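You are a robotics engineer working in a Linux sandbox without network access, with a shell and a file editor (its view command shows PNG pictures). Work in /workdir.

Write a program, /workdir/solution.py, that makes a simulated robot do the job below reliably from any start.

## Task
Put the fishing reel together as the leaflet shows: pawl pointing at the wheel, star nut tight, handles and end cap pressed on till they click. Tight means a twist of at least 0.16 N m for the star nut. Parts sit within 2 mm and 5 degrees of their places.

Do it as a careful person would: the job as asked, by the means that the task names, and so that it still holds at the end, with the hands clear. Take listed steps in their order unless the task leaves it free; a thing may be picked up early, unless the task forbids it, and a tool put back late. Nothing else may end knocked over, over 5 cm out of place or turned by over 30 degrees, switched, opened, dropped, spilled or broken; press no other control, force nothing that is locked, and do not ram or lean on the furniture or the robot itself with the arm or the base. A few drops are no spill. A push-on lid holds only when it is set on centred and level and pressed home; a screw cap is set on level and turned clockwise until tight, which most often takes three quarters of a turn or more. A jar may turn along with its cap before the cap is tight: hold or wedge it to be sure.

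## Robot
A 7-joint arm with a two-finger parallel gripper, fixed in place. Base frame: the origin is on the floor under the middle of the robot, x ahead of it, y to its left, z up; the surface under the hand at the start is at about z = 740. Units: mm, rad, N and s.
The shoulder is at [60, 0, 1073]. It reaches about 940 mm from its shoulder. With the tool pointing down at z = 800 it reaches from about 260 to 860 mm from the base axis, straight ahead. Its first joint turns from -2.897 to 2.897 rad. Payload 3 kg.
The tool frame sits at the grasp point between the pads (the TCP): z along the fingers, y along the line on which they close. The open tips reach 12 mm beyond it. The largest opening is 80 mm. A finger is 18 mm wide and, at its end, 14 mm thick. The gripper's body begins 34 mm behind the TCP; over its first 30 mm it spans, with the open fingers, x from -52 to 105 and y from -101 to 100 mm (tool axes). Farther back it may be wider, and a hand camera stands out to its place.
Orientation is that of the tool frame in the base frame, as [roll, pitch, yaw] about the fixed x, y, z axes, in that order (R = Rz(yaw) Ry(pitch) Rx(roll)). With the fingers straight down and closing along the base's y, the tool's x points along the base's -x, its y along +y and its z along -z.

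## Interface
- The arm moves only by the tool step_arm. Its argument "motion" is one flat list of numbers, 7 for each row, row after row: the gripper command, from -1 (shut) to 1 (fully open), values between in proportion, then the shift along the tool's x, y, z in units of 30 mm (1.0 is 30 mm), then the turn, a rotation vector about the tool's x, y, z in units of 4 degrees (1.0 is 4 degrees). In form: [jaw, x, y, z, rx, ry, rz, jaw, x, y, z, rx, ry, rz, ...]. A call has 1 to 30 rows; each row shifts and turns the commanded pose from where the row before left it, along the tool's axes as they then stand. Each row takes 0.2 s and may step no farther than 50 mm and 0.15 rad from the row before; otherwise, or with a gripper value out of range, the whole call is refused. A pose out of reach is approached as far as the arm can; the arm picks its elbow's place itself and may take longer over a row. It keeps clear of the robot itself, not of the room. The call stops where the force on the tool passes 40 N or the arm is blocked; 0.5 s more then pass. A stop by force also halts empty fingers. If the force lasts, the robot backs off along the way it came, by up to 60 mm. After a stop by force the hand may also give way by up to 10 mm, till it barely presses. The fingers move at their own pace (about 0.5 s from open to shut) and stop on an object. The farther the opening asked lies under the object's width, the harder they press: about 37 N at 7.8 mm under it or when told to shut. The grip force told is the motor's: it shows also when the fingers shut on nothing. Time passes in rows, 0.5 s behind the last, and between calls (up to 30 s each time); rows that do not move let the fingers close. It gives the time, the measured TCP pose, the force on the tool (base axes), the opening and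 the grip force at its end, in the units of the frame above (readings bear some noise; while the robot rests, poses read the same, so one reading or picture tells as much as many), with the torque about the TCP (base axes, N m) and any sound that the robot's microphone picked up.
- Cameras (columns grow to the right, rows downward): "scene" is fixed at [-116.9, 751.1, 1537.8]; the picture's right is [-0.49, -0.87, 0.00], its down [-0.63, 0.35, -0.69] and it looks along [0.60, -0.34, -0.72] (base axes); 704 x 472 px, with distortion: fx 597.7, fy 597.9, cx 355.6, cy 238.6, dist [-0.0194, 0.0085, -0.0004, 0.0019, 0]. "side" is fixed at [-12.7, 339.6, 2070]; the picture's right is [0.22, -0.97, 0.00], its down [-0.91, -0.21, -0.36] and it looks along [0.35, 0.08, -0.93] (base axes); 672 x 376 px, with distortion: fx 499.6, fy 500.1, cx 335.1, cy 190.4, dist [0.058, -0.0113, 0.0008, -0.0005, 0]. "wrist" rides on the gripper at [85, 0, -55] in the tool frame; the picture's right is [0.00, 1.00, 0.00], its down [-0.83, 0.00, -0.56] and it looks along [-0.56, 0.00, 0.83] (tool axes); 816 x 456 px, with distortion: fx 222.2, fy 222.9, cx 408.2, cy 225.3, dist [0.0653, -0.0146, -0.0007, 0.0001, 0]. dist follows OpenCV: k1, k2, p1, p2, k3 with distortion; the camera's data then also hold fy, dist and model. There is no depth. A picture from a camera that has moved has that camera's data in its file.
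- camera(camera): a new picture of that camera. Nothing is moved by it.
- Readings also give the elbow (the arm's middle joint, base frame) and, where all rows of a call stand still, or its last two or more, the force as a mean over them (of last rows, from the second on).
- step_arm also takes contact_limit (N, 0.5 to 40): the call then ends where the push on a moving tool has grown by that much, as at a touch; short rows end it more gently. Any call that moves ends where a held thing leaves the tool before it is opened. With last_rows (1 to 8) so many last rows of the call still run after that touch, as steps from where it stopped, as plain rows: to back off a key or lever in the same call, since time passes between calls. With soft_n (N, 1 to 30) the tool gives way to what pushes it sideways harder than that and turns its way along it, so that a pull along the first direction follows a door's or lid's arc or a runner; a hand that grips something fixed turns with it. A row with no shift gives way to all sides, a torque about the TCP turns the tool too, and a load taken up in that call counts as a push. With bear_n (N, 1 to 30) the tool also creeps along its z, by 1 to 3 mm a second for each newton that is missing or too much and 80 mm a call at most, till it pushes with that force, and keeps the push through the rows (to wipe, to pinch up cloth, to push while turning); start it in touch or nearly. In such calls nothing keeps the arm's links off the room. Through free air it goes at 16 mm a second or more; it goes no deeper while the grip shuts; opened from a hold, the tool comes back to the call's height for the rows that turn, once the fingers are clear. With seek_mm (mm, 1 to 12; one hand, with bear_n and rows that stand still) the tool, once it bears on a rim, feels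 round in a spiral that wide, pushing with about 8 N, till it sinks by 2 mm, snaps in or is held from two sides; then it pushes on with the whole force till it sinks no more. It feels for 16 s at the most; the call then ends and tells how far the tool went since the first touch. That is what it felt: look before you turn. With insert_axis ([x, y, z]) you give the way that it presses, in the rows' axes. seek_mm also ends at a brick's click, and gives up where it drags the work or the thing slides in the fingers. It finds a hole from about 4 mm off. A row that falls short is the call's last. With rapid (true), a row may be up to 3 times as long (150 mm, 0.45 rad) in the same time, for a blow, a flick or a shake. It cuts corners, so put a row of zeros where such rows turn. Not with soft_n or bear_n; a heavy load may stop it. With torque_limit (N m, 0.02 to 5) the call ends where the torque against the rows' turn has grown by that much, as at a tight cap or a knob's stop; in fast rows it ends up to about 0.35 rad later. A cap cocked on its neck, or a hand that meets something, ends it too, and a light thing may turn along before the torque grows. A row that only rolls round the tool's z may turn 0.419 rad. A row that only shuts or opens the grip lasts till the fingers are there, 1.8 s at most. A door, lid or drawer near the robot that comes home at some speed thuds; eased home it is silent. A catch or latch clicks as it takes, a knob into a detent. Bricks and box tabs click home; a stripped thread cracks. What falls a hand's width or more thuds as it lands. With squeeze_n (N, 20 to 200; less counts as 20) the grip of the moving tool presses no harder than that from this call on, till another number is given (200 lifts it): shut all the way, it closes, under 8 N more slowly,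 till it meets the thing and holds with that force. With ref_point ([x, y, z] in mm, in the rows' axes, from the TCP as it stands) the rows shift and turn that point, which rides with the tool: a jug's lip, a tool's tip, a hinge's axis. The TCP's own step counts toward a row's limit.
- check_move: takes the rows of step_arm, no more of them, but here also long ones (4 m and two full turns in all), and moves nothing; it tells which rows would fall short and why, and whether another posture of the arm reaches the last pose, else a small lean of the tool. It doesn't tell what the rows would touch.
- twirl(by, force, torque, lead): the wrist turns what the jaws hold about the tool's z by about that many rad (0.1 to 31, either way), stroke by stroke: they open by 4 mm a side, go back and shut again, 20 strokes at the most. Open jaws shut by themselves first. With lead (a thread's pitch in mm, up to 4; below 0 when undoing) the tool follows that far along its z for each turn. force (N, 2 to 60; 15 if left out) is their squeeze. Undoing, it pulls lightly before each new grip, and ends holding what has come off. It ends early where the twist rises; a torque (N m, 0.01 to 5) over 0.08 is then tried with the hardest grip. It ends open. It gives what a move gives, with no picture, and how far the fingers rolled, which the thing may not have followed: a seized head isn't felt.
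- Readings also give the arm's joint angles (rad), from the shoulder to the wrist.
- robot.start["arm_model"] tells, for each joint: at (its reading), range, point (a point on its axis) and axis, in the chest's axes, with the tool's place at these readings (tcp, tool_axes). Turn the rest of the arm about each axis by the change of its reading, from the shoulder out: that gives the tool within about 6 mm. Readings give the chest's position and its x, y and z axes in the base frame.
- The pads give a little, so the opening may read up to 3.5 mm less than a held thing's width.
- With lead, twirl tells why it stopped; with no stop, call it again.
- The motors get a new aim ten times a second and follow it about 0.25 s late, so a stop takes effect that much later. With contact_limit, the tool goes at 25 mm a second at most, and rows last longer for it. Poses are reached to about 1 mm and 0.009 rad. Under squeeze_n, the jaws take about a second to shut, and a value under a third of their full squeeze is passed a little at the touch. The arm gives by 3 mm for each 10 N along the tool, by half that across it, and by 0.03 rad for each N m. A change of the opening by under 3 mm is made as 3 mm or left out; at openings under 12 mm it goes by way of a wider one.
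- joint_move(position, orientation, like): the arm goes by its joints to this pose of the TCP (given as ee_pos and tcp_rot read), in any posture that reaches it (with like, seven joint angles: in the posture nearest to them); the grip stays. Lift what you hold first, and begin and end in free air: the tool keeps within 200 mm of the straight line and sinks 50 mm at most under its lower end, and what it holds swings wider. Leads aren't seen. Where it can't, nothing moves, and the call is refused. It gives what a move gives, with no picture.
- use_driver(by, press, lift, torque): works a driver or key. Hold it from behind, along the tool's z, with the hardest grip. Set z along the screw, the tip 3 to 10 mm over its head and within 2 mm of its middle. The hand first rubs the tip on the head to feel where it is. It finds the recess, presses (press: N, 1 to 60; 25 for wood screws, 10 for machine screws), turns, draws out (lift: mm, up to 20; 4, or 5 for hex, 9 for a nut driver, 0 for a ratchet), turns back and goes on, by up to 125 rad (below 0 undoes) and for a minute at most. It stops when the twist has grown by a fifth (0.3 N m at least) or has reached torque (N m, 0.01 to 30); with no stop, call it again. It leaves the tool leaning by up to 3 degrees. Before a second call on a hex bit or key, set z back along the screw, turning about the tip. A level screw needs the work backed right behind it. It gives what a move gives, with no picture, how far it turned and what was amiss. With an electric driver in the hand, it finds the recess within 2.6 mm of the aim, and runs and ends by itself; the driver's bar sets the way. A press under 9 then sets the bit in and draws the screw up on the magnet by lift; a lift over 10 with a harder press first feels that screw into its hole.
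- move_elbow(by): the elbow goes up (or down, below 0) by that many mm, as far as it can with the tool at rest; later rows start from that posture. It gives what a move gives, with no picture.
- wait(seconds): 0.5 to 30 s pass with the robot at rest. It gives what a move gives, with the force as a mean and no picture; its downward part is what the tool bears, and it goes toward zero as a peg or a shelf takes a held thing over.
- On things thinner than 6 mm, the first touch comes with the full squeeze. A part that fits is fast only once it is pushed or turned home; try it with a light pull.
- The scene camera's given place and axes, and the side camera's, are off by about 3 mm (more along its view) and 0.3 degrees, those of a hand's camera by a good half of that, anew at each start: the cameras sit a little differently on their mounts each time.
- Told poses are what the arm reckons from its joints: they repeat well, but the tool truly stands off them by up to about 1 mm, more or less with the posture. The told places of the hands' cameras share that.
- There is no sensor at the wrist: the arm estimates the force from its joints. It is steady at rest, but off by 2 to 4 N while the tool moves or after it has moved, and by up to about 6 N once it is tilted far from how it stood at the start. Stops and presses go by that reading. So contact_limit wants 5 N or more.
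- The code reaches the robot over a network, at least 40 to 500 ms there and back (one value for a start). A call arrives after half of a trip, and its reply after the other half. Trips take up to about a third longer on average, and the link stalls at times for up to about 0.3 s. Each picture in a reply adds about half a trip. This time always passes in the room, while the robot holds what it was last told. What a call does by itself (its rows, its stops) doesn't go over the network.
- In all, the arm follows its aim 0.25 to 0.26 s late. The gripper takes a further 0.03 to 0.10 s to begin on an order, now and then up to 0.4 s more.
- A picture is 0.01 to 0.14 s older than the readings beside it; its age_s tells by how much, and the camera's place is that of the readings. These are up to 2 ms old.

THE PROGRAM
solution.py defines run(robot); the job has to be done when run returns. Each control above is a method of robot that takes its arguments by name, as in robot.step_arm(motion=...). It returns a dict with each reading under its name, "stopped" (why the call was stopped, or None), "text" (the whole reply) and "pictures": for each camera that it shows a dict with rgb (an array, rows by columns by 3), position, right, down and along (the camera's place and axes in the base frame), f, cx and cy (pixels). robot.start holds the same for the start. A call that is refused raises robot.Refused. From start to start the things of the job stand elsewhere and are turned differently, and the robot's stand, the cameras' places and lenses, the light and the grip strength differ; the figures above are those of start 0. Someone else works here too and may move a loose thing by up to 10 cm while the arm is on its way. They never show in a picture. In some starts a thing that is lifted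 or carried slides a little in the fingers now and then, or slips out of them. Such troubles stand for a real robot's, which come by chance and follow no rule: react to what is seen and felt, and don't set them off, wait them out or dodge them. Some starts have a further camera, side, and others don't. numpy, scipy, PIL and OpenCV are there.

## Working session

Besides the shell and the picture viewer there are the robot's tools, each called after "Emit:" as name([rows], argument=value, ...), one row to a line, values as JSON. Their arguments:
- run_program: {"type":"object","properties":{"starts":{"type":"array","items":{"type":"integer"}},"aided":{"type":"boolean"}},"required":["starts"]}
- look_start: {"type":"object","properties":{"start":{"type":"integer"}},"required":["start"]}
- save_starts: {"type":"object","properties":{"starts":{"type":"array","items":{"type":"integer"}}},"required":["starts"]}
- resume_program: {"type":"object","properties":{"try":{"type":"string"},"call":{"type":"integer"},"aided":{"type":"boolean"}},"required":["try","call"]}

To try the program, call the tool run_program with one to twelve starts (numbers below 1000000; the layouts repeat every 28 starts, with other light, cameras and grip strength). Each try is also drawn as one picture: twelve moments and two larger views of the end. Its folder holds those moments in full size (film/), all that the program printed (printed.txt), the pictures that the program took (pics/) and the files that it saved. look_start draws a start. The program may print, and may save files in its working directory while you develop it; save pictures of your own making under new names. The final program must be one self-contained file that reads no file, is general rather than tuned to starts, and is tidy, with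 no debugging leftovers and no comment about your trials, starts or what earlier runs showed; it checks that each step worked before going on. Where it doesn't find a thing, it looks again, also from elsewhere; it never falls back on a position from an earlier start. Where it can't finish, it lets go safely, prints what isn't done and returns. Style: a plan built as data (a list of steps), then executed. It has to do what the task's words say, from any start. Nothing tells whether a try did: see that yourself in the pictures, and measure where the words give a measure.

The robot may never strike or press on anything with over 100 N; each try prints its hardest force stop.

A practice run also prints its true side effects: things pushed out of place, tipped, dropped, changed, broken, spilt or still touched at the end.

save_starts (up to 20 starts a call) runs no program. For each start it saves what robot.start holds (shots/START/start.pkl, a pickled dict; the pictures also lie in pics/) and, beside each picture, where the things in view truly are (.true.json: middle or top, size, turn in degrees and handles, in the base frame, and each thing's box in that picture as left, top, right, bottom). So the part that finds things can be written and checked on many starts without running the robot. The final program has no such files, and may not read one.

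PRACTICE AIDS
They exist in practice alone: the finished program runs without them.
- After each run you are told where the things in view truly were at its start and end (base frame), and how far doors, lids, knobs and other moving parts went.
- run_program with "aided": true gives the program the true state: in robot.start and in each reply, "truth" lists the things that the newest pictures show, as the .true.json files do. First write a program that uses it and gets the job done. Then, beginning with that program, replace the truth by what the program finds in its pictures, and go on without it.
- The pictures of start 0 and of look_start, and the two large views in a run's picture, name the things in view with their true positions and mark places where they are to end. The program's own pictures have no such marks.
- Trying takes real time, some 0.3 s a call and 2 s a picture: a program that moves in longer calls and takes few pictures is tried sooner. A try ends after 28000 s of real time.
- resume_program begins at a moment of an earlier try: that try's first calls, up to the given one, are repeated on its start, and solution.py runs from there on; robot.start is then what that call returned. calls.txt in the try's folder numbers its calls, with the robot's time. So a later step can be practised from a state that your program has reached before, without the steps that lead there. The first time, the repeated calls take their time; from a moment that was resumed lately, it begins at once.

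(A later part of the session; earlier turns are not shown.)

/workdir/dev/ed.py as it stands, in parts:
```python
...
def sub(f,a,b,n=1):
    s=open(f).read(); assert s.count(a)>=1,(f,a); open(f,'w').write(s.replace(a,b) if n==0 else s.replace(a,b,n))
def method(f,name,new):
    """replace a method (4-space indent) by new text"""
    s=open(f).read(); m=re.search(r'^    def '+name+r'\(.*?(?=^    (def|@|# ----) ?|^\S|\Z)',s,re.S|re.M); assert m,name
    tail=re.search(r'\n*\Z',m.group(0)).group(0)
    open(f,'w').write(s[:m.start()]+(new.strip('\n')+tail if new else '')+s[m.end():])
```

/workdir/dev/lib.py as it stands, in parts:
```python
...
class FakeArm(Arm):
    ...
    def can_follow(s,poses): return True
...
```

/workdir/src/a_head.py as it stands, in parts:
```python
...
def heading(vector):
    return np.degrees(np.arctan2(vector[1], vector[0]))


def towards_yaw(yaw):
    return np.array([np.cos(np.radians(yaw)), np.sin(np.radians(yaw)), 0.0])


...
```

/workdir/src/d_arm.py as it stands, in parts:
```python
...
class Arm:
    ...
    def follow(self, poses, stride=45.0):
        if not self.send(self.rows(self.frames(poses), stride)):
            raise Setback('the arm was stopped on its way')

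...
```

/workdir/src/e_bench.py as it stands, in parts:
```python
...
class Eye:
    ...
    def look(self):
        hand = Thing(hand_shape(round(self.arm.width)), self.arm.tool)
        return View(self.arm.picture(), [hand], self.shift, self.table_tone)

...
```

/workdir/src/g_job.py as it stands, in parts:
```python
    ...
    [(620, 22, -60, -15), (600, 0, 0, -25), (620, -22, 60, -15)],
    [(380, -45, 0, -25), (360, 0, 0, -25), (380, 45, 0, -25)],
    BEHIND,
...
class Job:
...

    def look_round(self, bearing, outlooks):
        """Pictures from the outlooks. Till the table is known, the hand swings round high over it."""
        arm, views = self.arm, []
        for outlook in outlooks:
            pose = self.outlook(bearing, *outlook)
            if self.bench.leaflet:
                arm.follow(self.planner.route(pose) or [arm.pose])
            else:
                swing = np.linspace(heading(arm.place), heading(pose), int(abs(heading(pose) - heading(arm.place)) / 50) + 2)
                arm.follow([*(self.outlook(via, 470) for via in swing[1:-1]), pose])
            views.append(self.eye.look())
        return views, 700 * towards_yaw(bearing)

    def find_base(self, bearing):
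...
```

```bash
cd /workdir && cat dev/build.sh dev/debug.py dev/ed.py dev/lg.sh dev/resume.py dev/lib.py dev/x3.py
```

```text
#!/bin/bash
cd /workdir; cat src/*.py "$@" > solution.py; python3 -m py_compile solution.py && wc -l solution.py


# ======== development wrapper
import pickle, time, traceback
np.set_printoptions(precision=1, suppress=True, linewidth=200)
_run = run
REC = []
class Spy:
    def __init__(s, r): s.seen = []; s.r, s.start, s.Refused, s.truth, s.n, s.pics, s.clock = r, r.start, r.Refused, [], 0, 0, 0
    def __getattr__(s, name):
        def call(**kw):
            out = getattr(s.r, name)(**kw); s.n += 1
            if name == 'camera':
                s.pics += 1; s.truth = out.get('truth') or []; s.seen += [t for t in s.truth if not any(t['centre'] == u['centre'] for u in s.seen)]
            if 'clock' in out: s.clock = out['clock']
            if name == 'check_move':
                if 'every row is in reach' not in out['text']: log('  check:', out['text'][:160].replace('\n', ' '))
            elif name != 'camera':
                heard = [l for l in out['text'].split('\n') if l.startswith('heard') or 'out of reach' in l]
                if out['stopped'] or heard or name == 'twirl' or np.linalg.norm(out['contact_force']) > 9:
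                    log('  ', name[:5], np.array(out['ee_pos']), 'F', np.array(out['contact_force']), 'w', out['gripper_width'], (out['stopped'] or '').replace("the force on the tool changed by as much as was asked; the commanded pose now lies on the row's line, as far along as the tool got", 'TOUCH').split(';')[0][:110], heard or '', out.get('fingers rolled', ''))
            return out
        return call
def log(*a):
    with open('log.txt', 'a') as f: print(f'{SPY.n:3d} p{SPY.pics} {SPY.clock:.0f}s', *a, file=f)
def versus(kind, thing):
    if thing is None: return 'None'
    key = kind.name.split()[-1]
    c = apply(thing.pose, [6.5 if kind is PAWL else 0, 0, {SPOOL: 47}.get(kind, kind.height) / 2])
    T = [t for t in SPY.truth if t['name'].endswith(key)]
    out = f'{c} lean {lean_of(thing.pose):.0f}'
    if T:
        t = min(T, key=lambda t: np.linalg.norm(t['centre'] - c))
        out += f" ERR {c - t['centre']} tilt {t['tilt']}"
        if lean_of(thing.pose) > 60: out += f" dyaw {wrap(heading(thing.pose[:3, 2]) - t['yaw'] - 180):.0f}"
        elif kind.period: out += f" dyaw {wrap(thing.yaw - t['yaw'] - 180, kind.period):.1f} yaw {wrap(t['yaw'] + 180 - JOB.bench.base.yaw, kind.period):.0f}"
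    return out
def kind_of(thing): return next(k for k in PARTS if k.shape is thing.shape)
def state():
    b, a = JOB.bench, JOB.arm
    P = lambda t: None if t is None else t.pose.copy()
    return dict(pic=SPY.pics, call=SPY.n, base=P(b.base), rack=P(b.rack), leaflet=P(b.leaflet), outline=b.table_outline, loose={k.name: [P(t) for t in v] for k, v in b.loose.items()},
                mounted={PLAN.index(k): v for k, v in b.mounted.items()}, load=a.load and (kind_of(a.load).name, P(a.load)), reading={k: v for k, v in a.reading.items() if k != 'pictures'},
                opening=a.opening, shift=JOB.eye.shift, tone=JOB.eye.table_tone, truth=SPY.truth, step=STEP[0], home=[PLAN.index(k) for k in b.home], fallen=[k.name for k in b.fallen], fits=JOB.eye.base_fits)
STEP = [None]
def hook(cls, name, after=None, before=None):
    old = getattr(cls, name)
    def new(self, *a, **k):
        if before: before(self, *a)
        out = old(self, *a, **k)
        if after: after(self, out, *a)
        return out
    setattr(cls, name, new)
def rec(tag, **k):
    REC.append(dict(tag=tag, **state(), **k)); pickle.dump(REC, open('rec.pkl', 'wb'))
FITS = []
_fit = fit
def fit(*a, **k):
    out = _fit(*a, **k); FITS.append(out[1]); return out
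def _step(s, step): STEP[0] = PLAN.index(step); log('STEP', STEP[0], step); rec('step')
hook(Job, 'perform', before=_step)
hook(Eye, 'look', lambda s, out: rec('look'))
hook(Job, 'survey', lambda s, out: log('survey base', s.bench.base.place, round(s.bench.base.yaw, 1), 'leaflet', apply(np.linalg.inv(s.bench.base.pose), s.bench.leaflet.place), {k.name[-6:]: len(v) for k, v in s.bench.loose.items()}, 'cam', s.eye.shift))
hook(Eye, 'measure', lambda s, out, kind, *a: log('  measure', kind.name, round(out[0], 2), versus(kind, out[1])))
hook(Eye, 'measure_load', lambda s, out, v: log('  load', np.round(FITS[-2:], 2).tolist(), s.arm.load.place, versus(kind_of(s.arm.load), s.arm.held)), lambda s, v: log('  load prior', s.arm.load.place))
hook(Eye, 'refit_reel', lambda s, out, *a: log('  base', s.bench.base.place, round(s.bench.base.yaw, 1), [float(round(heading(p[:, 0]), 1)) for k, p in s.bench.mounted.items() if k.part is SPOOL], [round(wrap(t['yaw'] - s.bench.base.yaw - 90, 180) + 90) for t in SPY.truth if t['name'].endswith('spool') and s.bench.spool_step]))
hook(Eye, 'inspect', lambda s, out, step, v: log('  inspect', round(FITS[-1], 2), out and round(out.place[2] - 740 - step.seat, 1), versus(step.part, out)))
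for _n in ('grasp', 'mounting', 'pressing', 'parking', 'dragging', 'toppling', 'viewing'):
    hook(Planner, _n, lambda s, out, *a, _n=_n: log('  plan', _n, out, a[2:] if _n == 'grasp' else ''))
hook(Job, 'press', lambda s, out, *a: log('  pressed', round(out, 1)))
hook(Arm, 'seek', None, lambda s: log('  seek from', s.held.place - JOB.bench.post(PLAN[STEP[0]])))
hook(Arm, 'grip', None, lambda s, w: s.load and log('  release', s.held.place - JOB.bench.post(PLAN[STEP[0]])))
hook(Job, 'take', lambda s, out, *a: log('  took w', s.arm.width))
hook(Job, 'sight', lambda s, out, kinds, *a: log('  sight', {k.name: [t.place.round().tolist() for t in s.bench.loose[k]] for k in kinds} if len(kinds) == 1 else {k.name[-6:]: [int(min([np.hypot(*(k.middle(t) - u['centre'])[:2]) for u in SPY.seen if u['name'].endswith(k.name[-3:])], default=-1)) for t in s.bench.loose[k]] for k in kinds}))
def _init(s, out, r):
    global JOB
    JOB = s
hook(Job, '__init__', _init)
_print = print
def print(*a, **k):
    if 'file' not in k: log('PRINT', *a)
    if 'file' in k or len(PRINTS) < 6 or a[0].startswith(('Not done', 'The reel')): _print(*a, **k)
    if 'file' not in k: PRINTS.append(a)
PRINTS = []
def run(robot):
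    global SPY
    SPY = Spy(robot); t = time.time()
    try: _run(SPY)
    except Exception: _print(traceback.format_exc()[-900:])
    _print('clock', SPY.clock, 'real', round(time.time() - t), 'cpu', round(time.process_time()))
import re
B,C,D,E,F,G=['/workdir/src/'+x+'.py' for x in 'b_models c_vision d_arm e_bench f_moves g_job'.split()]
A='/workdir/src/a_head.py'
def sub(f,a,b,n=1):
    s=open(f).read(); assert s.count(a)>=1,(f,a); open(f,'w').write(s.replace(a,b) if n==0 else s.replace(a,b,n))
def method(f,name,new):
    """replace a method (4-space indent) by new text"""
    s=open(f).read(); m=re.search(r'^    def '+name+r'\(.*?(?=^    (def|@|# ----) ?|^\S|\Z)',s,re.S|re.M); assert m,name
    tail=re.search(r'\n*\Z',m.group(0)).group(0)
    open(f,'w').write(s[:m.start()]+(new.strip('\n')+tail if new else '')+s[m.end():])
#!/bin/bash
# lg.sh RUN FROMSTEP TOSTEP
awk -v a="$2" -v b="$3" '/ STEP /{s=$5} (s>=a && s<=b) || (a<0 && s==""){print}' /workdir/runs/$1/log.txt | grep -v "${4:-load prior\|took}" | sed 's/stopped in row//; s/step_ //; s/np.float64//; s/  */ /g; s/it sank and bears again, or is held from two sides/SANK/' | cut -c1-${W:-140}
# usage: resume.py RUN PIC|sN experiment.py  -> writes solution.py with the job's state embedded; prints the call to resume at
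import sys,glob,pickle,base64,subprocess,zlib
run,at,exp=sys.argv[1:4]
R=pickle.load(open(glob.glob(f'/workdir/runs/{run}')[0]+'/rec.pkl','rb'))
r=[r for r in R if (r['tag']=='step' and r['step']==int(at[1:]) if at[0]=='s' else r['tag']=='look' and r['pic']==int(at))][0]
r=dict(r); r.pop('truth')
src=''.join(open(f).read() for f in sorted(glob.glob('/workdir/src/*.py')))+open('/workdir/dev/debug.py').read()
src+=f'''
import base64,zlib
STATE=pickle.loads(zlib.decompress(base64.b64decode({base64.b64encode(zlib.compress(pickle.dumps(r)))!r})))
def restore(robot):
    r=STATE; KN={{k.name:k for k in PARTS}}; st=dict(r['reading']); st.update(robot.start); st.setdefault('arm_model',dict(point=[[60,0,0]])); st.setdefault('chest position',[0,0,1073]); robot.start=st
    j=Job(robot); b=j.bench; j.arm.opening=r['opening']; j.arm.load=r['load'] and Thing(KN[r['load'][0]].shape,r['load'][1])
    b.base,b.rack,b.leaflet=(Thing(k.shape,r[n]) for k,n in ((BASE,'base'),(RACK,'rack'),(LEAFLET,'leaflet')))
    b.table_outline=r['outline']; b.loose={{KN[n]:[Thing(KN[n].shape,p) for p in v] for n,v in r['loose'].items()}}; b.mounted={{PLAN[i]:p for i,p in r['mounted'].items()}}
    j.eye.shift,j.eye.table_tone=r['shift'],r['tone']; STEP[0]=r['step']; b.home=[PLAN[i] for i in r.get('home',range(r['step'] or 0))]; b.fallen={{KN[n] for n in r.get('fallen',[])}}; j.eye.base_fits=r.get('fits',3)
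    for k,v in r.get('extra',{{}}).items(): setattr(*(lambda o,a:(getattr(j,o),a))(*k.split('.')),v)
    return j
def _run(robot): experiment(restore(robot))
def tr(name):
    SPY.camera(camera='wrist'); return [(t['centre'],t['yaw'],t['tilt']) for t in SPY.truth if t['name'].endswith(name)]
'''+open(exp).read()
open('/workdir/solution.py','w').write(src); print('call',r['call'])
import sys,glob; sys.path.insert(0,'/workdir/dev')
from util import loadpic,save,start,truth,tri,onplane,ortho
import json,pickle,time
exec(''.join(open(f).read() for f in sorted(glob.glob('/workdir/src/*.py'))))
np.set_printoptions(precision=2,suppress=True,linewidth=160)
def toolof(p):
    """tool frame from a wrist picture's told camera"""
    A=np.array([p['right'],p['down'],p['along']]); 
    C=np.array([[0,1,0],[-np.cos(CA),0,-np.sin(CA)],[-np.sin(CA),0,np.cos(CA)]])
    T=np.eye(4); T[:3,:3]=A.T@C; T[:3,3]=np.array(p['position'])-T[:3,:3]@[85,0,-55]; return T
CA=np.arctan2(.5619,.8272)
def draw(p,view,things,screens=(),k=4,pad=14,size=None):
    px=[view.trace(t,screens)[1] for t in things]; allp=np.concatenate(px)
    if not len(allp): allp=view.project(things[0].place[None])
    c=(allp.min(0)+allp.max(0))/2; h=(allp.max(0)-allp.min(0)).max()/2+pad
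    size=size or int(2*h*k); k=size/(2*h)
    M=np.array([[-k,0,size/2+k*c[0]],[0,-k,size/2+k*c[1]]])
    im=cv2.warpAffine(p['rgb'],M,(size,size),flags=cv2.INTER_CUBIC)
    for q in allp@M[:,:2].T+M[:,2]: cv2.circle(im,(int(q[0]*16),int(q[1]*16)),18,(255,0,255),-1,cv2.LINE_AA,4)
    return im
def sheet(ims,cols,name='viz/a.png'):
    ims=list(ims)
    while len(ims)%cols: ims.append(ims[0]*0)
    save('/workdir/'+name,np.vstack([np.hstack(ims[i:i+cols]) for i in range(0,len(ims),cols)]))
_cal={}
def calib(s):
    if s not in _cal:
        st=start(s); p=st['pictures']['wrist']; T=np.eye(4); T[:3,:3]=Rotation.from_euler('xyz',st['tcp_rot']).as_matrix(); T[:3,3]=st['ee_pos']
        v=View(p); G=np.stack(np.meshgrid(*[np.arange(-5.6,5.7,.7)]*3),-1).reshape(-1,3)
        t,q=fit(search(pad_shape(80),[T],G,[v]),[v],(5,5,5,.01,.01,.01)); _cal[s]=v.axes@(T[:3,3]-t.place)
    return _cal[s]
def getview(run,n,opening=80):
    d=glob.glob(f'/workdir/runs/{run}' if '_' in run else f'/workdir/runs/{run}_*')[0]; s=int(d.split('start')[-1])
    p=loadpic(f'{d}/pics/{n:03d}_wrist.png'); v=View(p,[Thing(hand_shape(opening),toolof(p))],calib(s)); v.p=p; return v
def dataset(run,tags=None):
    """yields (start, meta entry, view, base pose)"""
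    for d in sorted(glob.glob(f'/workdir/runs/{run}_*')):
        s=int(d.split('start')[-1]); meta=pickle.load(open(d+'/meta.pkl','rb')); S=[m for m in meta if m['tag']=='S'][0]
        c,sn=np.cos(np.radians(S['yaw'])),np.sin(np.radians(S['yaw'])); R=np.array([[c,-sn],[sn,c]]); pos=R@((R.T@S['S']/10).round()*10)
        files=sorted(glob.glob(d+'/pics/*_wrist.png'))[1:]
        for f,m in zip(files,[m for m in meta if m['tag']!='S']):
            if tags and m['tag'] not in tags: continue
            p=loadpic(f); T=np.eye(4); T[:3,:3]=Rotation.from_euler('xyz',m['rot']).as_matrix(); T[:3,3]=m['ee']; m['T']=T
            v=View(p,[Thing(hand_shape(80),T)],calib(s)); v.p=p
            v.table_tone=tone(s)
            yield s,m,v,frame((*pos,740),S['yaw'])
def tune(build,x0,items,name='',sig=.7,rot=.01):
    x=np.array(x0,float); k=len(x); D=[np.zeros(4) for _ in items]
    for reach in (3,2.5,2,1.5,1.25,1.25):
        sh=build(x); shs=[build(x+1e-5*e) for e in np.eye(k)]
        H=np.eye(k)*.02; b=(x0-x)*.02; keep=[]; R=[]
        for (pose0,v,scr),d in zip(items,D):
            pose=frame(d[:3])@pose0@frame(yaw=d[3]); X,Tn=sh.edges(pose,v.eye); seen=v.sees(X,[Thing(sh,pose),*scr])
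            if seen.sum()<5: keep.append(None); continue
            X,Tn=X[seen],Tn[seen]; px=v.project(X); al=unit(v.project(X+.1*Tn)-px); n=np.c_[-al[:,1],al[:,0]]
            off,cl=nearest_edges(v,px,n,reach); w=cl**2/(1+(off/(.3*reach))**2)
            J=np.zeros((len(X),k))
            for i,s2 in enumerate(shs):
                Y=s2.edges(pose,v.eye)[0]
                if len(Y)==len(seen): J[:,i]=((v.project(Y[seen])-px)*n).sum(1)/1e-5
            K=np.array([((v.project(X+.01*e)-px)*n).sum(1)/.01 for e in np.eye(3)]+[((v.project(X+1e-4*np.cross(pose[:3,2],X-pose[:3,3]))-px)*n).sum(1)/1e-4*np.pi/180]).T
            P=np.diag(1/np.array([sig,sig,sig*.7,rot])**2); A=K.T@(K*w[:,None])+P; Bm=K.T@(J*w[:,None]); g=K.T@(w*off)-P@d
            H+=J.T@(J*w[:,None])-Bm.T@np.linalg.solve(A,Bm); b+=J.T@(w*off)-Bm.T@np.linalg.solve(A,g); keep.append((A,Bm,g)); R.append(off[cl>.35])
        dx=np.linalg.solve(H,b); x=x+dx
        for d,kk in zip(D,keep):
            if kk: d+=np.linalg.solve(kk[0],kk[2]-kk[1]@dx)
    print(name,x,'res',round(np.median(np.abs(np.concatenate(R))),2),'pose sd',np.std(D,0),np.mean(D,0)); return x
HEIGHT=dict(wheel=10,bearing=8,washer=4,collar=9,pawl=12,nut=13,cap=18,spool=47,handle=31)
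def truepose(t):
    k=t['name'].split()[-1]; c=np.array(t['centre'],float)
    if k=='handle': return frame((*c[:2],751.3),t['yaw'],88.5)@frame((0,0,-15.5))
    z=755 if k in('bearing','washer') else 740
    if k=='pawl': return frame((*c[:2],z),t['yaw']-180)@frame((-6.5,0,0))
    return frame((*c[:2],z),t['yaw'])
def nearest_truth(m):
    c=[t for t in m['truth'] if m['tag'] in t['name']]
    return min(c,key=lambda t:np.hypot(*(np.array(t['centre'][:2])-m['ee'][:2]))) if c else None
def tone(s): return View(start(s)['pictures']['wrist']).find_table_tone()

KN={k.name:k for k in PARTS}
class FakeArm(Arm):
    def __init__(s,r):
        s.reading=r['reading']; s.opening=r['opening']; s.shoulder=np.array([60,0,1073.]); s.snapped=False
        s.load=r['load'] and Thing(KN[r['load'][0]].shape,r['load'][1])
    def can_follow(s,poses): return True
    def picture(s): return s.pic
def replay(run,pic=None,rec=None):
    """job at the moment of that picture, and its view"""
    d=glob.glob(f'/workdir/runs/{run}')[0]
    r=rec or [r for r in pickle.load(open(d+'/rec.pkl','rb')) if r['tag']=='look' and r['pic']==pic][0]
    j=Job.__new__(Job); j.arm=FakeArm(r); b=j.bench=Bench(); j.eye=Eye(j.arm,b); j.planner=Planner(j.arm,b); j.r=r
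    if r['base'] is not None:
        b.base,b.rack,b.leaflet=(Thing(k.shape,r[n]) for k,n in ((BASE,'base'),(RACK,'rack'),(LEAFLET,'leaflet')))
    b.table_outline=r['outline']; b.loose={KN[n]:[Thing(KN[n].shape,p) for p in v] for n,v in r['loose'].items()}; b.mounted={PLAN[i]:p for i,p in r['mounted'].items()}
    j.eye.shift,j.eye.table_tone=r['shift'],r['tone']; b.home=[PLAN[i] for i in r.get('home',range(r['step'] or 0))]; b.fallen={KN[n] for n in r.get('fallen',[])}; j.eye.base_fits=r.get('fits',3)
    f=sorted(glob.glob(d+'/pics/*_wrist.png'))[r['pic']]
    j.arm.pic=loadpic(f); v=j.eye.look(); v.p=j.arm.pic; j.step=PLAN[r['step']] if r['step'] is not None else None
    return j,v
def recs(run): return pickle.load(open(glob.glob(f'/workdir/runs/{run}')[0]+'/rec.pkl','rb'))
def experiment(j):
    arm,b,pl=j.arm,j.bench,j.planner; b.loose[PAWL]=[]; b.fallen={PAWL}; arm.opening=0; spot=np.array([519,371,746.]); side=np.array([-.9,-.4,0])
    for over,tilt,bear,stride in TRIALS:
        t=tr('pawl')[0]; 
        if t[2]<20: break
        spot=np.array(t[0]); pl.travel(np.r_[spot+UP*60,heading(-side)+80,0])
        th=j.eye.measure(PAWL,spot,j.eye.look())[1]; b.note(PAWL,th); s=unit(th.pose[:3,2]*[1,1,0]); side=s*np.sign(s@side); mid=PAWL.middle(th); yaw=heading(-side)
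        p=tool_pose([-9,0,12],np.r_[(mid+side*(5.8-over))[:2],754.3],yaw,-tilt)
        pl.travel(lifted(p,8)); arm.settle(lifted(p,5)); arm.shift(-9*UP,stride=1,contact_limit=6); z=arm.place-p[:3]; t1=tr('pawl')
        arm.send(arm.rows([frame(side*14)@arm.tool],stride),bear_n=bear,insert_axis=(-UP@arm.tool[:3,:3]).tolist())
        z2=arm.place-p[:3]; t2=tr('pawl'); arm.shift(UP*30); print(over,tilt,round(lean_of(th.pose)),mid,t,'touch',z,t1,'drawn',z2,t2,tr('pawl'))
TRIALS=[(4.5,20,6,1.5),(6,20,6,1.5),(3.5,30,6,1.5),(5,20,3,1.5)]
```

```bash
cd /workdir && python3 - <<'EOF'
exec(open('dev/ed.py').read())
method(G,'look_round','''
    def look_round(self, bearing, outlooks):
        """Pictures from those of the outlooks that are in reach. Till the table is known, the hand swings round high over it."""
        arm, views = self.arm, []
        for outlook in outlooks:
            pose = self.outlook(bearing, *outlook)
            swing = np.linspace(heading(arm.place), heading(pose), int(abs(heading(pose) - heading(arm.place)) / 50) + 2)
            route = self.planner.route(pose) if self.bench.leaflet else [*(self.outlook(via, 470) for via in swing[1:-1]), pose]
            if route and arm.can_follow(route):
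                arm.follow(route)
                views.append(self.eye.look())
        return views or [self.eye.look()], 700 * towards_yaw(bearing)
''')
sub(G,"[(380, -45, 0, -25), (360, 0, 0, -25), (380, 45, 0, -25)],","[(420, -45, 0, -30), (410, 0, 0, -30), (420, 45, 0, -30)],")
EOF
dev/build.sh dev/debug.py
```

```text
1727 solution.py
```

Emit:
run_program(starts=[57,58,59,62,63,65,66,69,70,71,74,75], aided=true)

```text
start 57: the program ran to its end; ended at 632 s after 328 calls; force stops 0; side effects: none; picture: runs/029_start57/film.png
truly, at the start (base frame, mm): toothed click wheel middle [569.0, 392.0, 745.0], turned -112.0 degrees; ball bearing middle [690.0, 490.0, 759.0], turned -90.0 degrees; wooden spool middle [725.0, -114.0, 763.0], turned 103.0 degrees; ball bearing middle [690.0, 390.0, 759.0], turned -90.0 degrees; leather drag washer middle [706.0, 441.0, 757.0], turned -90.0 degrees; black drag collar middle [482.0, 523.0, 744.0], turned 165.0 degrees; red pawl middle [498.0, 398.0, 746.0], turned -152.0 degrees; star nut middle [575.0, 467.0, 746.0], turned -7.0 degrees; brass end cap middle [555.0, 48.0, 749.0], turned 21.0 degrees; cream handle middle [474.0, 4.0, 751.0], turned 88.0 degrees; cream handle middle [422.0, 36.0, 751.0], turned -161.0 degrees
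truly, at the end (base frame, mm): toothed click wheel middle [650.0, 220.0, 785.0], turned -138.0 degrees; ball bearing middle [650.0, 220.0, 839.0], turned -99.0 degrees; wooden spool middle [650.0, 220.0, 818.0], turned 90.0 degrees; ball bearing middle [650.0, 220.0, 794.0], turned -100.0 degrees; leather drag washer middle [650.0, 220.0, 845.0], turned -112.0 degrees; black drag collar middle [650.0, 220.0, 851.0], turned 141.0 degrees; red pawl middle [650.0, 185.0, 782.0], turned -90.0 degrees; star nut middle [650.0, 220.0, 862.0], turned -40.0 degrees; brass end cap middle [650.0, 220.0, 880.0], turned 25.0 degrees; cream handle middle [650.0, 274.0, 840.0], turned 130.0 degrees; cream handle middle [650.0, 166.0, 840.0], turned -121.0 degrees
The reel is put together.
clock 632.0 real 673 cpu 49

start 58: the program ran to its end; ended at 657 s after 399 calls; force stops 4, the hardest at 192 N; side effects: none; picture: runs/029_start58/film.png
truly, at the start (base frame, mm): toothed click wheel middle [421.0, 534.0, 745.0], turned 89.0 degrees; ball bearing middle [424.0, 693.0, 759.0], turned -45.0 degrees; wooden spool middle [774.0, 266.0, 763.0], turned 158.0 degrees; ball bearing middle [495.0, 622.0, 759.0], turned -45.0 degrees; leather drag washer middle [459.0, 664.0, 756.0], turned -54.0 degrees; black drag collar middle [346.0, 465.0, 744.0], turned -167.0 degrees; red pawl middle [517.0, 362.0, 746.0], turned 91.0 degrees; star nut middle [296.0, 533.0, 746.0], turned -22.0 degrees; brass end cap middle [415.0, 398.0, 749.0], turned -11.0 degrees; cream handle middle [460.0, 260.0, 751.0], turned 120.0 degrees; cream handle middle [559.0, 145.0, 751.0], turned 87.0 degrees
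truly, at the end (base frame, mm): toothed click wheel middle [587.0, 474.0, 785.0], turned 69.0 degrees; ball bearing middle [587.0, 474.0, 838.0], turned -137.0 degrees; wooden spool middle [587.0, 473.0, 817.0], turned 135.0 degrees; ball bearing middle [587.0, 474.0, 794.0], turned -67.0 degrees; leather drag washer middle [449.0, 524.0, 742.0], turned -90.0 degrees; black drag collar middle [346.0, 465.0, 744.0], turned -167.0 degrees; red pawl middle [612.0, 449.0, 782.0], turned -46.0 degrees; star nut middle [296.0, 533.0, 746.0], turned -22.0 degrees; brass end cap middle [415.0, 398.0, 749.0], turned -11.0 degrees; cream handle middle [469.0, 243.0, 751.0], turned -72.0 degrees; cream handle middle [559.0, 145.0, 751.0], turned 87.0 degrees
bearing on the spindle: the bearing slipped out of the fingers
bearing on the spindle: the part does not go down to its seat
washer on the spindle: the fingers did not close on the washer
washer on the spindle: the washer slipped out of the fingers
washer on the spindle: the washer slipped out of the fingers
washer on the spindle: the fingers did not close on the washer
Not done: washer on the spindle, collar on the spindle, star nut on the spindle, handle on the right pin, handle on the left pin, end cap on the spindle
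clock 657.0 real 649 cpu 96

start 59: the program ran to its end; ended at 732 s after 369 calls; force stops 0; side effects: none; picture: runs/029_start59/film.png
truly, at the start (base frame, mm): toothed click wheel middle [566.0, 31.0, 745.0], turned 7.0 degrees; ball bearing middle [740.0, 240.0, 759.0], turned -90.0 degrees; wooden spool middle [756.0, -323.0, 763.0], turned 166.0 degrees; ball bearing middle [740.0, 140.0, 759.0], turned -90.0 degrees; leather drag washer middle [746.0, 195.0, 757.0], turned -101.0 degrees; black drag collar middle [562.0, 130.0, 744.0], turned -153.0 degrees; red pawl middle [500.0, 43.0, 746.0], turned 41.0 degrees; star nut middle [361.0, 62.0, 746.0], turned 89.0 degrees; brass end cap middle [434.0, -184.0, 749.0], turned 21.0 degrees; cream handle middle [521.0, -292.0, 751.0], turned -142.0 degrees; cream handle middle [611.0, -357.0, 751.0], turned 102.0 degrees
truly, at the end (base frame, mm): toothed click wheel middle [700.0, -30.0, 785.0], turned -8.0 degrees; ball bearing middle [700.0, -30.0, 839.0], turned -136.0 degrees; wooden spool middle [700.0, -30.0, 818.0], turned -93.0 degrees; ball bearing middle [700.0, -30.0, 794.0], turned -97.0 degrees; leather drag washer middle [700.0, -30.0, 845.0], turned 168.0 degrees; black drag collar middle [700.0, -30.0, 851.0], turned -134.0 degrees; red pawl middle [700.0, -64.0, 782.0], turned -88.0 degrees; star nut middle [700.0, -30.0, 863.0], turned 61.0 degrees; brass end cap middle [700.0, -30.0, 880.0], turned 28.0 degrees; cream handle middle [698.0, -84.0, 840.0], turned -134.0 degrees; cream handle middle [703.0, 24.0, 839.0], turned 121.0 degrees
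collar on the spindle: the fingers did not close on the collar
The reel is put together.
clock 732.3 real 735 cpu 51

start 62: the program ran to its end; ended at 870 s after 427 calls; force stops 0; side effects: none; picture: runs/029_start62/film.png
truly, at the start (base frame, mm): toothed click wheel middle [420.0, 573.0, 745.0], turned 75.0 degrees; ball bearing middle [424.0, 693.0, 759.0], turned -45.0 degrees; wooden spool middle [725.0, 328.0, 763.0], turned 126.0 degrees; ball bearing middle [495.0, 622.0, 759.0], turned -45.0 degrees; leather drag washer middle [473.0, 663.0, 757.0], turned -43.0 degrees; black drag collar middle [341.0, 625.0, 744.0], turned 9.0 degrees; red pawl middle [432.0, 289.0, 746.0], turned -110.0 degrees; star nut middle [291.0, 416.0, 746.0], turned 5.0 degrees; brass end cap middle [507.0, 359.0, 749.0], turned 166.0 degrees; cream handle middle [553.0, 188.0, 751.0], turned -106.0 degrees; cream handle middle [615.0, 211.0, 751.0], turned 96.0 degrees
truly, at the end (base frame, mm): toothed click wheel middle [587.0, 473.0, 785.0], turned 55.0 degrees; ball bearing middle [587.0, 474.0, 838.0], turned -67.0 degrees; wooden spool middle [587.0, 474.0, 817.0], turned 135.0 degrees; ball bearing middle [587.0, 474.0, 794.0], turned -65.0 degrees; leather drag washer middle [587.0, 474.0, 844.0], turned -143.0 degrees; black drag collar middle [587.0, 474.0, 851.0], turned -12.0 degrees; red pawl middle [611.0, 450.0, 782.0], turned -47.0 degrees; star nut middle [587.0, 474.0, 863.0], turned -17.0 degrees; brass end cap middle [587.0, 474.0, 880.0], turned 162.0 degrees; cream handle middle [625.0, 435.0, 840.0], turned -80.0 degrees; cream handle middle [549.0, 512.0, 840.0], turned 92.0 degrees
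bearing on the spindle: the bearing slipped out of the fingers
handle on the left pin: the handle slipped out of the fingers
The reel is put together.
clock 870.2 real 858 cpu 82

start 63: the program ran to its end; ended at 695 s after 325 calls; force stops 0; side effects: none; picture: runs/029_start63/film.png
truly, at the start (base frame, mm): toothed click wheel middle [505.0, 292.0, 745.0], turned -128.0 degrees; ball bearing middle [690.0, 390.0, 759.0], turned -90.0 degrees; wooden spool middle [382.0, 97.0, 763.0], turned -165.0 degrees; ball bearing middle [690.0, 290.0, 759.0], turned -90.0 degrees; leather drag washer middle [694.0, 342.0, 757.0], turned -91.0 degrees; black drag collar middle [572.0, 448.0, 744.0], turned 72.0 degrees; red pawl middle [413.0, 265.0, 746.0], turned 153.0 degrees; star nut middle [413.0, 448.0, 746.0], turned -64.0 degrees; brass end cap middle [513.0, -28.0, 749.0], turned -14.0 degrees; cream handle middle [541.0, -177.0, 751.0], turned -9.0 degrees; cream handle middle [658.0, -159.0, 751.0], turned -18.0 degrees
truly, at the end (base frame, mm): toothed click wheel middle [650.0, 120.0, 785.0], turned -149.0 degrees; ball bearing middle [650.0, 120.0, 839.0], turned -111.0 degrees; wooden spool middle [650.0, 120.0, 818.0], turned -89.0 degrees; ball bearing middle [650.0, 120.0, 794.0], turned -96.0 degrees; leather drag washer middle [650.0, 121.0, 845.0], turned -96.0 degrees; black drag collar middle [650.0, 120.0, 851.0], turned 53.0 degrees; red pawl middle [650.0, 85.0, 782.0], turned -90.0 degrees; star nut middle [650.0, 120.0, 863.0], turned -110.0 degrees; brass end cap middle [650.0, 120.0, 880.0], turned -3.0 degrees; cream handle middle [651.0, 66.0, 840.0], turned -119.0 degrees; cream handle middle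 [650.0, 174.0, 840.0], turned 131.0 degrees
The reel is put together.
clock 694.5 real 749 cpu 49

start 65: the program ran to its end; ended at 693 s after 345 calls; force stops 0; side effects: none; picture: runs/029_start65/film.png
truly, at the start (base frame, mm): toothed click wheel middle [521.0, 114.0, 745.0], turned -42.0 degrees; ball bearing middle [740.0, 290.0, 759.0], turned -90.0 degrees; wooden spool middle [739.0, -163.0, 763.0], turned -3.0 degrees; ball bearing middle [740.0, 190.0, 759.0], turned -90.0 degrees; leather drag washer middle [749.0, 238.0, 757.0], turned -81.0 degrees; black drag collar middle [673.0, 364.0, 744.0], turned 145.0 degrees; red pawl middle [457.0, 120.0, 746.0], turned 30.0 degrees; star nut middle [483.0, 197.0, 746.0], turned -103.0 degrees; brass end cap middle [614.0, -94.0, 749.0], turned -114.0 degrees; cream handle middle [478.0, -31.0, 751.0], turned 166.0 degrees; cream handle middle [582.0, -248.0, 751.0], turned 86.0 degrees
truly, at the end (base frame, mm): toothed click wheel middle [700.0, 20.0, 785.0], turned -50.0 degrees; ball bearing middle [700.0, 20.0, 794.0], turned -96.0 degrees; wooden spool middle [701.0, 20.0, 817.0], turned -91.0 degrees; ball bearing middle [701.0, 20.0, 839.0], turned -31.0 degrees; leather drag washer middle [700.0, 20.0, 845.0], turned -87.0 degrees; black drag collar middle [700.0, 21.0, 851.0], turned 123.0 degrees; red pawl middle [700.0, -15.0, 782.0], turned -91.0 degrees; star nut middle [700.0, 20.0, 863.0], turned -110.0 degrees; brass end cap middle [700.0, 20.0, 880.0], turned -164.0 degrees; cream handle middle [701.0, 74.0, 840.0], turned 130.0 degrees; cream handle middle [700.0, -34.0, 840.0], turned -131.0 degrees
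spool on the spindle: the spool slipped out of the fingers
The reel is put together.
clock 692.8 real 728 cpu 57

start 66: the program ran to its end; ended at 628 s after 355 calls; force stops 0; side effects: none; picture: runs/029_start66/film.png
truly, at the start (base frame, mm): toothed click wheel middle [311.0, 676.0, 745.0], turned 19.0 degrees; ball bearing middle [318.0, 799.0, 759.0], turned -45.0 degrees; wooden spool middle [709.0, 411.0, 763.0], turned 17.0 degrees; ball bearing middle [389.0, 728.0, 759.0], turned -45.0 degrees; leather drag washer middle [357.0, 766.0, 757.0], turned -42.0 degrees; black drag collar middle [253.0, 750.0, 744.0], turned 61.0 degrees; red pawl middle [319.0, 611.0, 746.0], turned 44.0 degrees; star nut middle [229.0, 625.0, 746.0], turned 27.0 degrees; brass end cap middle [573.0, 478.0, 749.0], turned -123.0 degrees; cream handle middle [496.0, 359.0, 751.0], turned 140.0 degrees; cream handle middle [551.0, 274.0, 751.0], turned -158.0 degrees
truly, at the end (base frame, mm): toothed click wheel middle [481.0, 580.0, 785.0], turned -6.0 degrees; ball bearing middle [481.0, 580.0, 839.0], turned -53.0 degrees; wooden spool middle [481.0, 580.0, 818.0], turned -45.0 degrees; ball bearing middle [481.0, 580.0, 794.0], turned -54.0 degrees; leather drag washer middle [481.0, 580.0, 845.0], turned -52.0 degrees; black drag collar middle [481.0, 580.0, 851.0], turned 37.0 degrees; red pawl middle [505.0, 555.0, 782.0], turned -44.0 degrees; star nut middle [481.0, 580.0, 863.0], turned -10.0 degrees; brass end cap middle [481.0, 580.0, 880.0], turned 157.0 degrees; cream handle middle [443.0, 618.0, 840.0], turned 170.0 degrees; cream handle middle [519.0, 542.0, 840.0], turned -81.0 degrees
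The reel is put together.
clock 628.5 real 665 cpu 47

start 69: the program ran to its end; ended at 282 s after 191 calls; force stops 0; side effects: none; picture: runs/029_start69/film.png
truly, at the start (base frame, mm): toothed click wheel middle [627.0, 135.0, 745.0], turned -171.0 degrees; ball bearing middle [690.0, 240.0, 759.0], turned -90.0 degrees; wooden spool middle [684.0, -317.0, 763.0], turned -165.0 degrees; ball bearing middle [690.0, 140.0, 759.0], turned -90.0 degrees; leather drag washer middle [701.0, 189.0, 757.0], turned -90.0 degrees; black drag collar middle [502.0, 94.0, 744.0], turned 6.0 degrees; red pawl middle [568.0, 113.0, 746.0], turned 86.0 degrees; star nut middle [586.0, 288.0, 746.0], turned -32.0 degrees; brass end cap middle [522.0, -193.0, 749.0], turned -125.0 degrees; cream handle middle [543.0, -306.0, 751.0], turned 22.0 degrees; cream handle middle [450.0, -284.0, 751.0], turned 100.0 degrees
truly, at the end (base frame, mm): toothed click wheel middle [650.0, -30.0, 785.0], turned 174.0 degrees; ball bearing middle [605.0, 136.0, 744.0], turned -44.0 degrees; wooden spool middle [684.0, -317.0, 763.0], turned -165.0 degrees; ball bearing middle [650.0, -30.0, 794.0], turned -105.0 degrees; leather drag washer middle [701.0, 189.0, 757.0], turned -90.0 degrees; black drag collar middle [502.0, 94.0, 744.0], turned 6.0 degrees; red pawl middle [650.0, -64.0, 782.0], turned -89.0 degrees; star nut middle [586.0, 288.0, 746.0], turned -32.0 degrees; brass end cap middle [522.0, -193.0, 749.0], turned -125.0 degrees; cream handle middle [543.0, -306.0, 751.0], turned 22.0 degrees; cream handle middle [450.0, -284.0, 751.0], turned 100.0 degrees
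bearing on the spindle: the bearing slipped out of the fingers
bearing on the spindle: the part does not go down to its seat
bearing on the spindle: the part does not go down to its seat
bearing on the spindle: the part does not go down to its seat
bearing on the spindle: the part does not go down to its seat
bearing on the spindle: the part does not go down to its seat
Not done: bearing on the spindle, spool on the spindle, bearing on the spindle, washer on the spindle, collar on the spindle, star nut on the spindle, handle on the right pin, handle on the left pin, end cap on the spindle
clock 282.3 real 317 cpu 38

start 70: the program ran to its end; ended at 967 s after 463 calls; force stops 0; side effects: none; picture: runs/029_start70/film.png
truly, at the start (base frame, mm): toothed click wheel middle [584.0, 219.0, 745.0], turned -81.0 degrees; ball bearing middle [740.0, 340.0, 759.0], turned -90.0 degrees; wooden spool middle [644.0, -309.0, 763.0], turned -23.0 degrees; ball bearing middle [740.0, 240.0, 759.0], turned -90.0 degrees; leather drag washer middle [740.0, 290.0, 757.0], turned -90.0 degrees; black drag collar middle [668.0, 234.0, 744.0], turned 158.0 degrees; red pawl middle [512.0, 232.0, 746.0], turned 119.0 degrees; star nut middle [650.0, 482.0, 746.0], turned 131.0 degrees; brass end cap middle [694.0, -81.0, 749.0], turned 56.0 degrees; cream handle middle [582.0, -15.0, 751.0], turned 159.0 degrees; cream handle middle [605.0, -154.0, 751.0], turned -49.0 degrees
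truly, at the end (base frame, mm): toothed click wheel middle [700.0, 69.0, 785.0], turned -95.0 degrees; ball bearing middle [700.0, 71.0, 839.0], turned -90.0 degrees; wooden spool middle [700.0, 70.0, 817.0], turned -91.0 degrees; ball bearing middle [700.0, 70.0, 794.0], turned -121.0 degrees; leather drag washer middle [700.0, 71.0, 845.0], turned -92.0 degrees; black drag collar middle [700.0, 70.0, 851.0], turned -167.0 degrees; red pawl middle [700.0, 35.0, 782.0], turned -89.0 degrees; star nut middle [700.0, 70.0, 863.0], turned 131.0 degrees; brass end cap middle [700.0, 70.0, 880.0], turned 1.0 degrees; cream handle middle [699.0, 16.0, 840.0], turned -159.0 degrees; cream handle middle [700.0, 124.0, 840.0], turned -40.0 degrees
handle on the right pin: the part is not on its post
handle on the left pin: the part is not on its post
The reel is put together.
clock 966.7 real 1127 cpu 72

start 71: the program ran to its end; ended at 54 s after 27 calls; force stops 0; side effects: none; picture: runs/029_start71/film.png
truly, at the start (base frame, mm): toothed click wheel middle [670.0, 74.0, 745.0], turned 36.0 degrees; ball bearing middle [740.0, 190.0, 759.0], turned -90.0 degrees; wooden spool middle [823.0, -419.0, 763.0], turned 44.0 degrees; ball bearing middle [740.0, 90.0, 759.0], turned -90.0 degrees; leather drag washer middle [740.0, 140.0, 757.0], turned -90.0 degrees; black drag collar middle [557.0, -75.0, 744.0], turned -69.0 degrees; red pawl middle [585.0, 70.0, 746.0], turned 90.0 degrees; star nut middle [475.0, 154.0, 746.0], turned 102.0 degrees; brass end cap middle [539.0, -172.0, 749.0], turned 95.0 degrees; cream handle middle [475.0, -125.0, 751.0], turned 177.0 degrees; cream handle middle [619.0, -373.0, 751.0], turned -50.0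 degrees
truly, at the end (base frame, mm): toothed click wheel middle [670.0, 74.0, 745.0], turned 36.0 degrees; ball bearing middle [740.0, 190.0, 759.0], turned -90.0 degrees; wooden spool middle [823.0, -419.0, 763.0], turned 44.0 degrees; ball bearing middle [740.0, 90.0, 759.0], turned -90.0 degrees; leather drag washer middle [740.0, 140.0, 757.0], turned -90.0 degrees; black drag collar middle [557.0, -75.0, 744.0], turned -69.0 degrees; red pawl middle [585.0, 70.0, 746.0], turned 90.0 degrees; star nut middle [475.0, 154.0, 746.0], turned 102.0 degrees; brass end cap middle [539.0, -172.0, 749.0], turned 95.0 degrees; cream handle middle [475.0, -125.0, 751.0], turned 177.0 degrees; cream handle middle [619.0, -373.0, 751.0], turned -50.0 degrees
click wheel on the spindle: no pose for freeing the click wheel is in reach
click wheel on the spindle: no pose for freeing the click wheel is in reach
click wheel on the spindle: no pose for freeing the click wheel is in reach
click wheel on the spindle: no pose for freeing the click wheel is in reach
click wheel on the spindle: no pose for freeing the click wheel is in reach
click wheel on the spindle: no pose for freeing the click wheel is in reach
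Not done: click wheel on the spindle, pawl on the pawl pin, bearing on the spindle, spool on the spindle, bearing on the spindle, washer on the spindle, collar on the spindle, star nut on the spindle, handle on the right pin, handle on the left pin, end cap on the spindle
clock 54.3 real 135 cpu 23

start 74: the program ran to its end; ended at 787 s after 387 calls; force stops 0; side effects: none; picture: runs/029_start74/film.png
truly, at the start (base frame, mm): toothed click wheel middle [514.0, 133.0, 745.0], turned 12.0 degrees; ball bearing middle [690.0, 240.0, 759.0], turned -90.0 degrees; wooden spool middle [610.0, -228.0, 763.0], turned -175.0 degrees; ball bearing middle [690.0, 140.0, 759.0], turned -90.0 degrees; leather drag washer middle [696.0, 191.0, 757.0], turned -84.0 degrees; black drag collar middle [520.0, 324.0, 744.0], turned 118.0 degrees; red pawl middle [514.0, 58.0, 746.0], turned 125.0 degrees; star nut middle [594.0, 253.0, 746.0], turned -118.0 degrees; brass end cap middle [486.0, -20.0, 749.0], turned -88.0 degrees; cream handle middle [470.0, -185.0, 751.0], turned 175.0 degrees; cream handle middle [487.0, -317.0, 751.0], turned -40.0 degrees
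truly, at the end (base frame, mm): toothed click wheel middle [650.0, -30.0, 785.0], turned 26.0 degrees; ball bearing middle [650.0, -30.0, 838.0], turned -135.0 degrees; wooden spool middle [650.0, -30.0, 818.0], turned -88.0 degrees; ball bearing middle [650.0, -30.0, 794.0], turned -105.0 degrees; leather drag washer middle [650.0, -30.0, 844.0], turned -100.0 degrees; black drag collar middle [650.0, -30.0, 851.0], turned 73.0 degrees; red pawl middle [650.0, -64.0, 782.0], turned -91.0 degrees; star nut middle [650.0, -30.0, 863.0], turned -120.0 degrees; brass end cap middle [650.0, -30.0, 880.0], turned -85.0 degrees; cream handle middle [652.0, -84.0, 840.0], turned -130.0 degrees; cream handle middle [648.0, 23.0, 840.0], turned 44.0 degrees
handle on the left pin: the handle slipped out of the fingers
The reel is put together.
clock 787.2 real 835 cpu 89

start 75: the program ran to its end; ended at 819 s after 435 calls; force stops 0; side effects: none; picture: runs/029_start75/film.png
truly, at the start (base frame, mm): toothed click wheel middle [423.0, 573.0, 745.0], turned -63.0 degrees; ball bearing middle [389.0, 728.0, 759.0], turned -45.0 degrees; wooden spool middle [720.0, 357.0, 763.0], turned -28.0 degrees; ball bearing middle [460.0, 658.0, 759.0], turned -45.0 degrees; leather drag washer middle [424.0, 693.0, 757.0], turned -45.0 degrees; black drag collar middle [257.0, 464.0, 744.0], turned -160.0 degrees; red pawl middle [369.0, 451.0, 746.0], turned 70.0 degrees; star nut middle [328.0, 594.0, 746.0], turned -75.0 degrees; brass end cap middle [432.0, 257.0, 749.0], turned -142.0 degrees; cream handle middle [612.0, 235.0, 751.0], turned -72.0 degrees; cream handle middle [635.0, 163.0, 751.0], turned -68.0 degrees
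truly, at the end (base frame, mm): toothed click wheel middle [552.0, 509.0, 785.0], turned -117.0 degrees; ball bearing middle [552.0, 509.0, 794.0], turned -55.0 degrees; wooden spool middle [552.0, 509.0, 818.0], turned -46.0 degrees; ball bearing middle [552.0, 510.0, 839.0], turned -76.0 degrees; leather drag washer middle [551.0, 509.0, 845.0], turned -61.0 degrees; black drag collar middle [551.0, 509.0, 851.0], turned 178.0 degrees; red pawl middle [576.0, 484.0, 782.0], turned -44.0 degrees; star nut middle [552.0, 509.0, 863.0], turned -80.0 degrees; brass end cap middle [552.0, 509.0, 880.0], turned -131.0 degrees; cream handle middle [590.0, 470.0, 840.0], turned -79.0 degrees; cream handle middle [514.0, 548.0, 840.0], turned 170.0 degrees
pawl on the pawl pin: the fingers did not close on the pawl
pawl on the pawl pin: the pawl slipped out of the fingers
handle on the right pin: the part has not clicked home
The reel is put together.
clock 819.2 real 888 cpu 68
```

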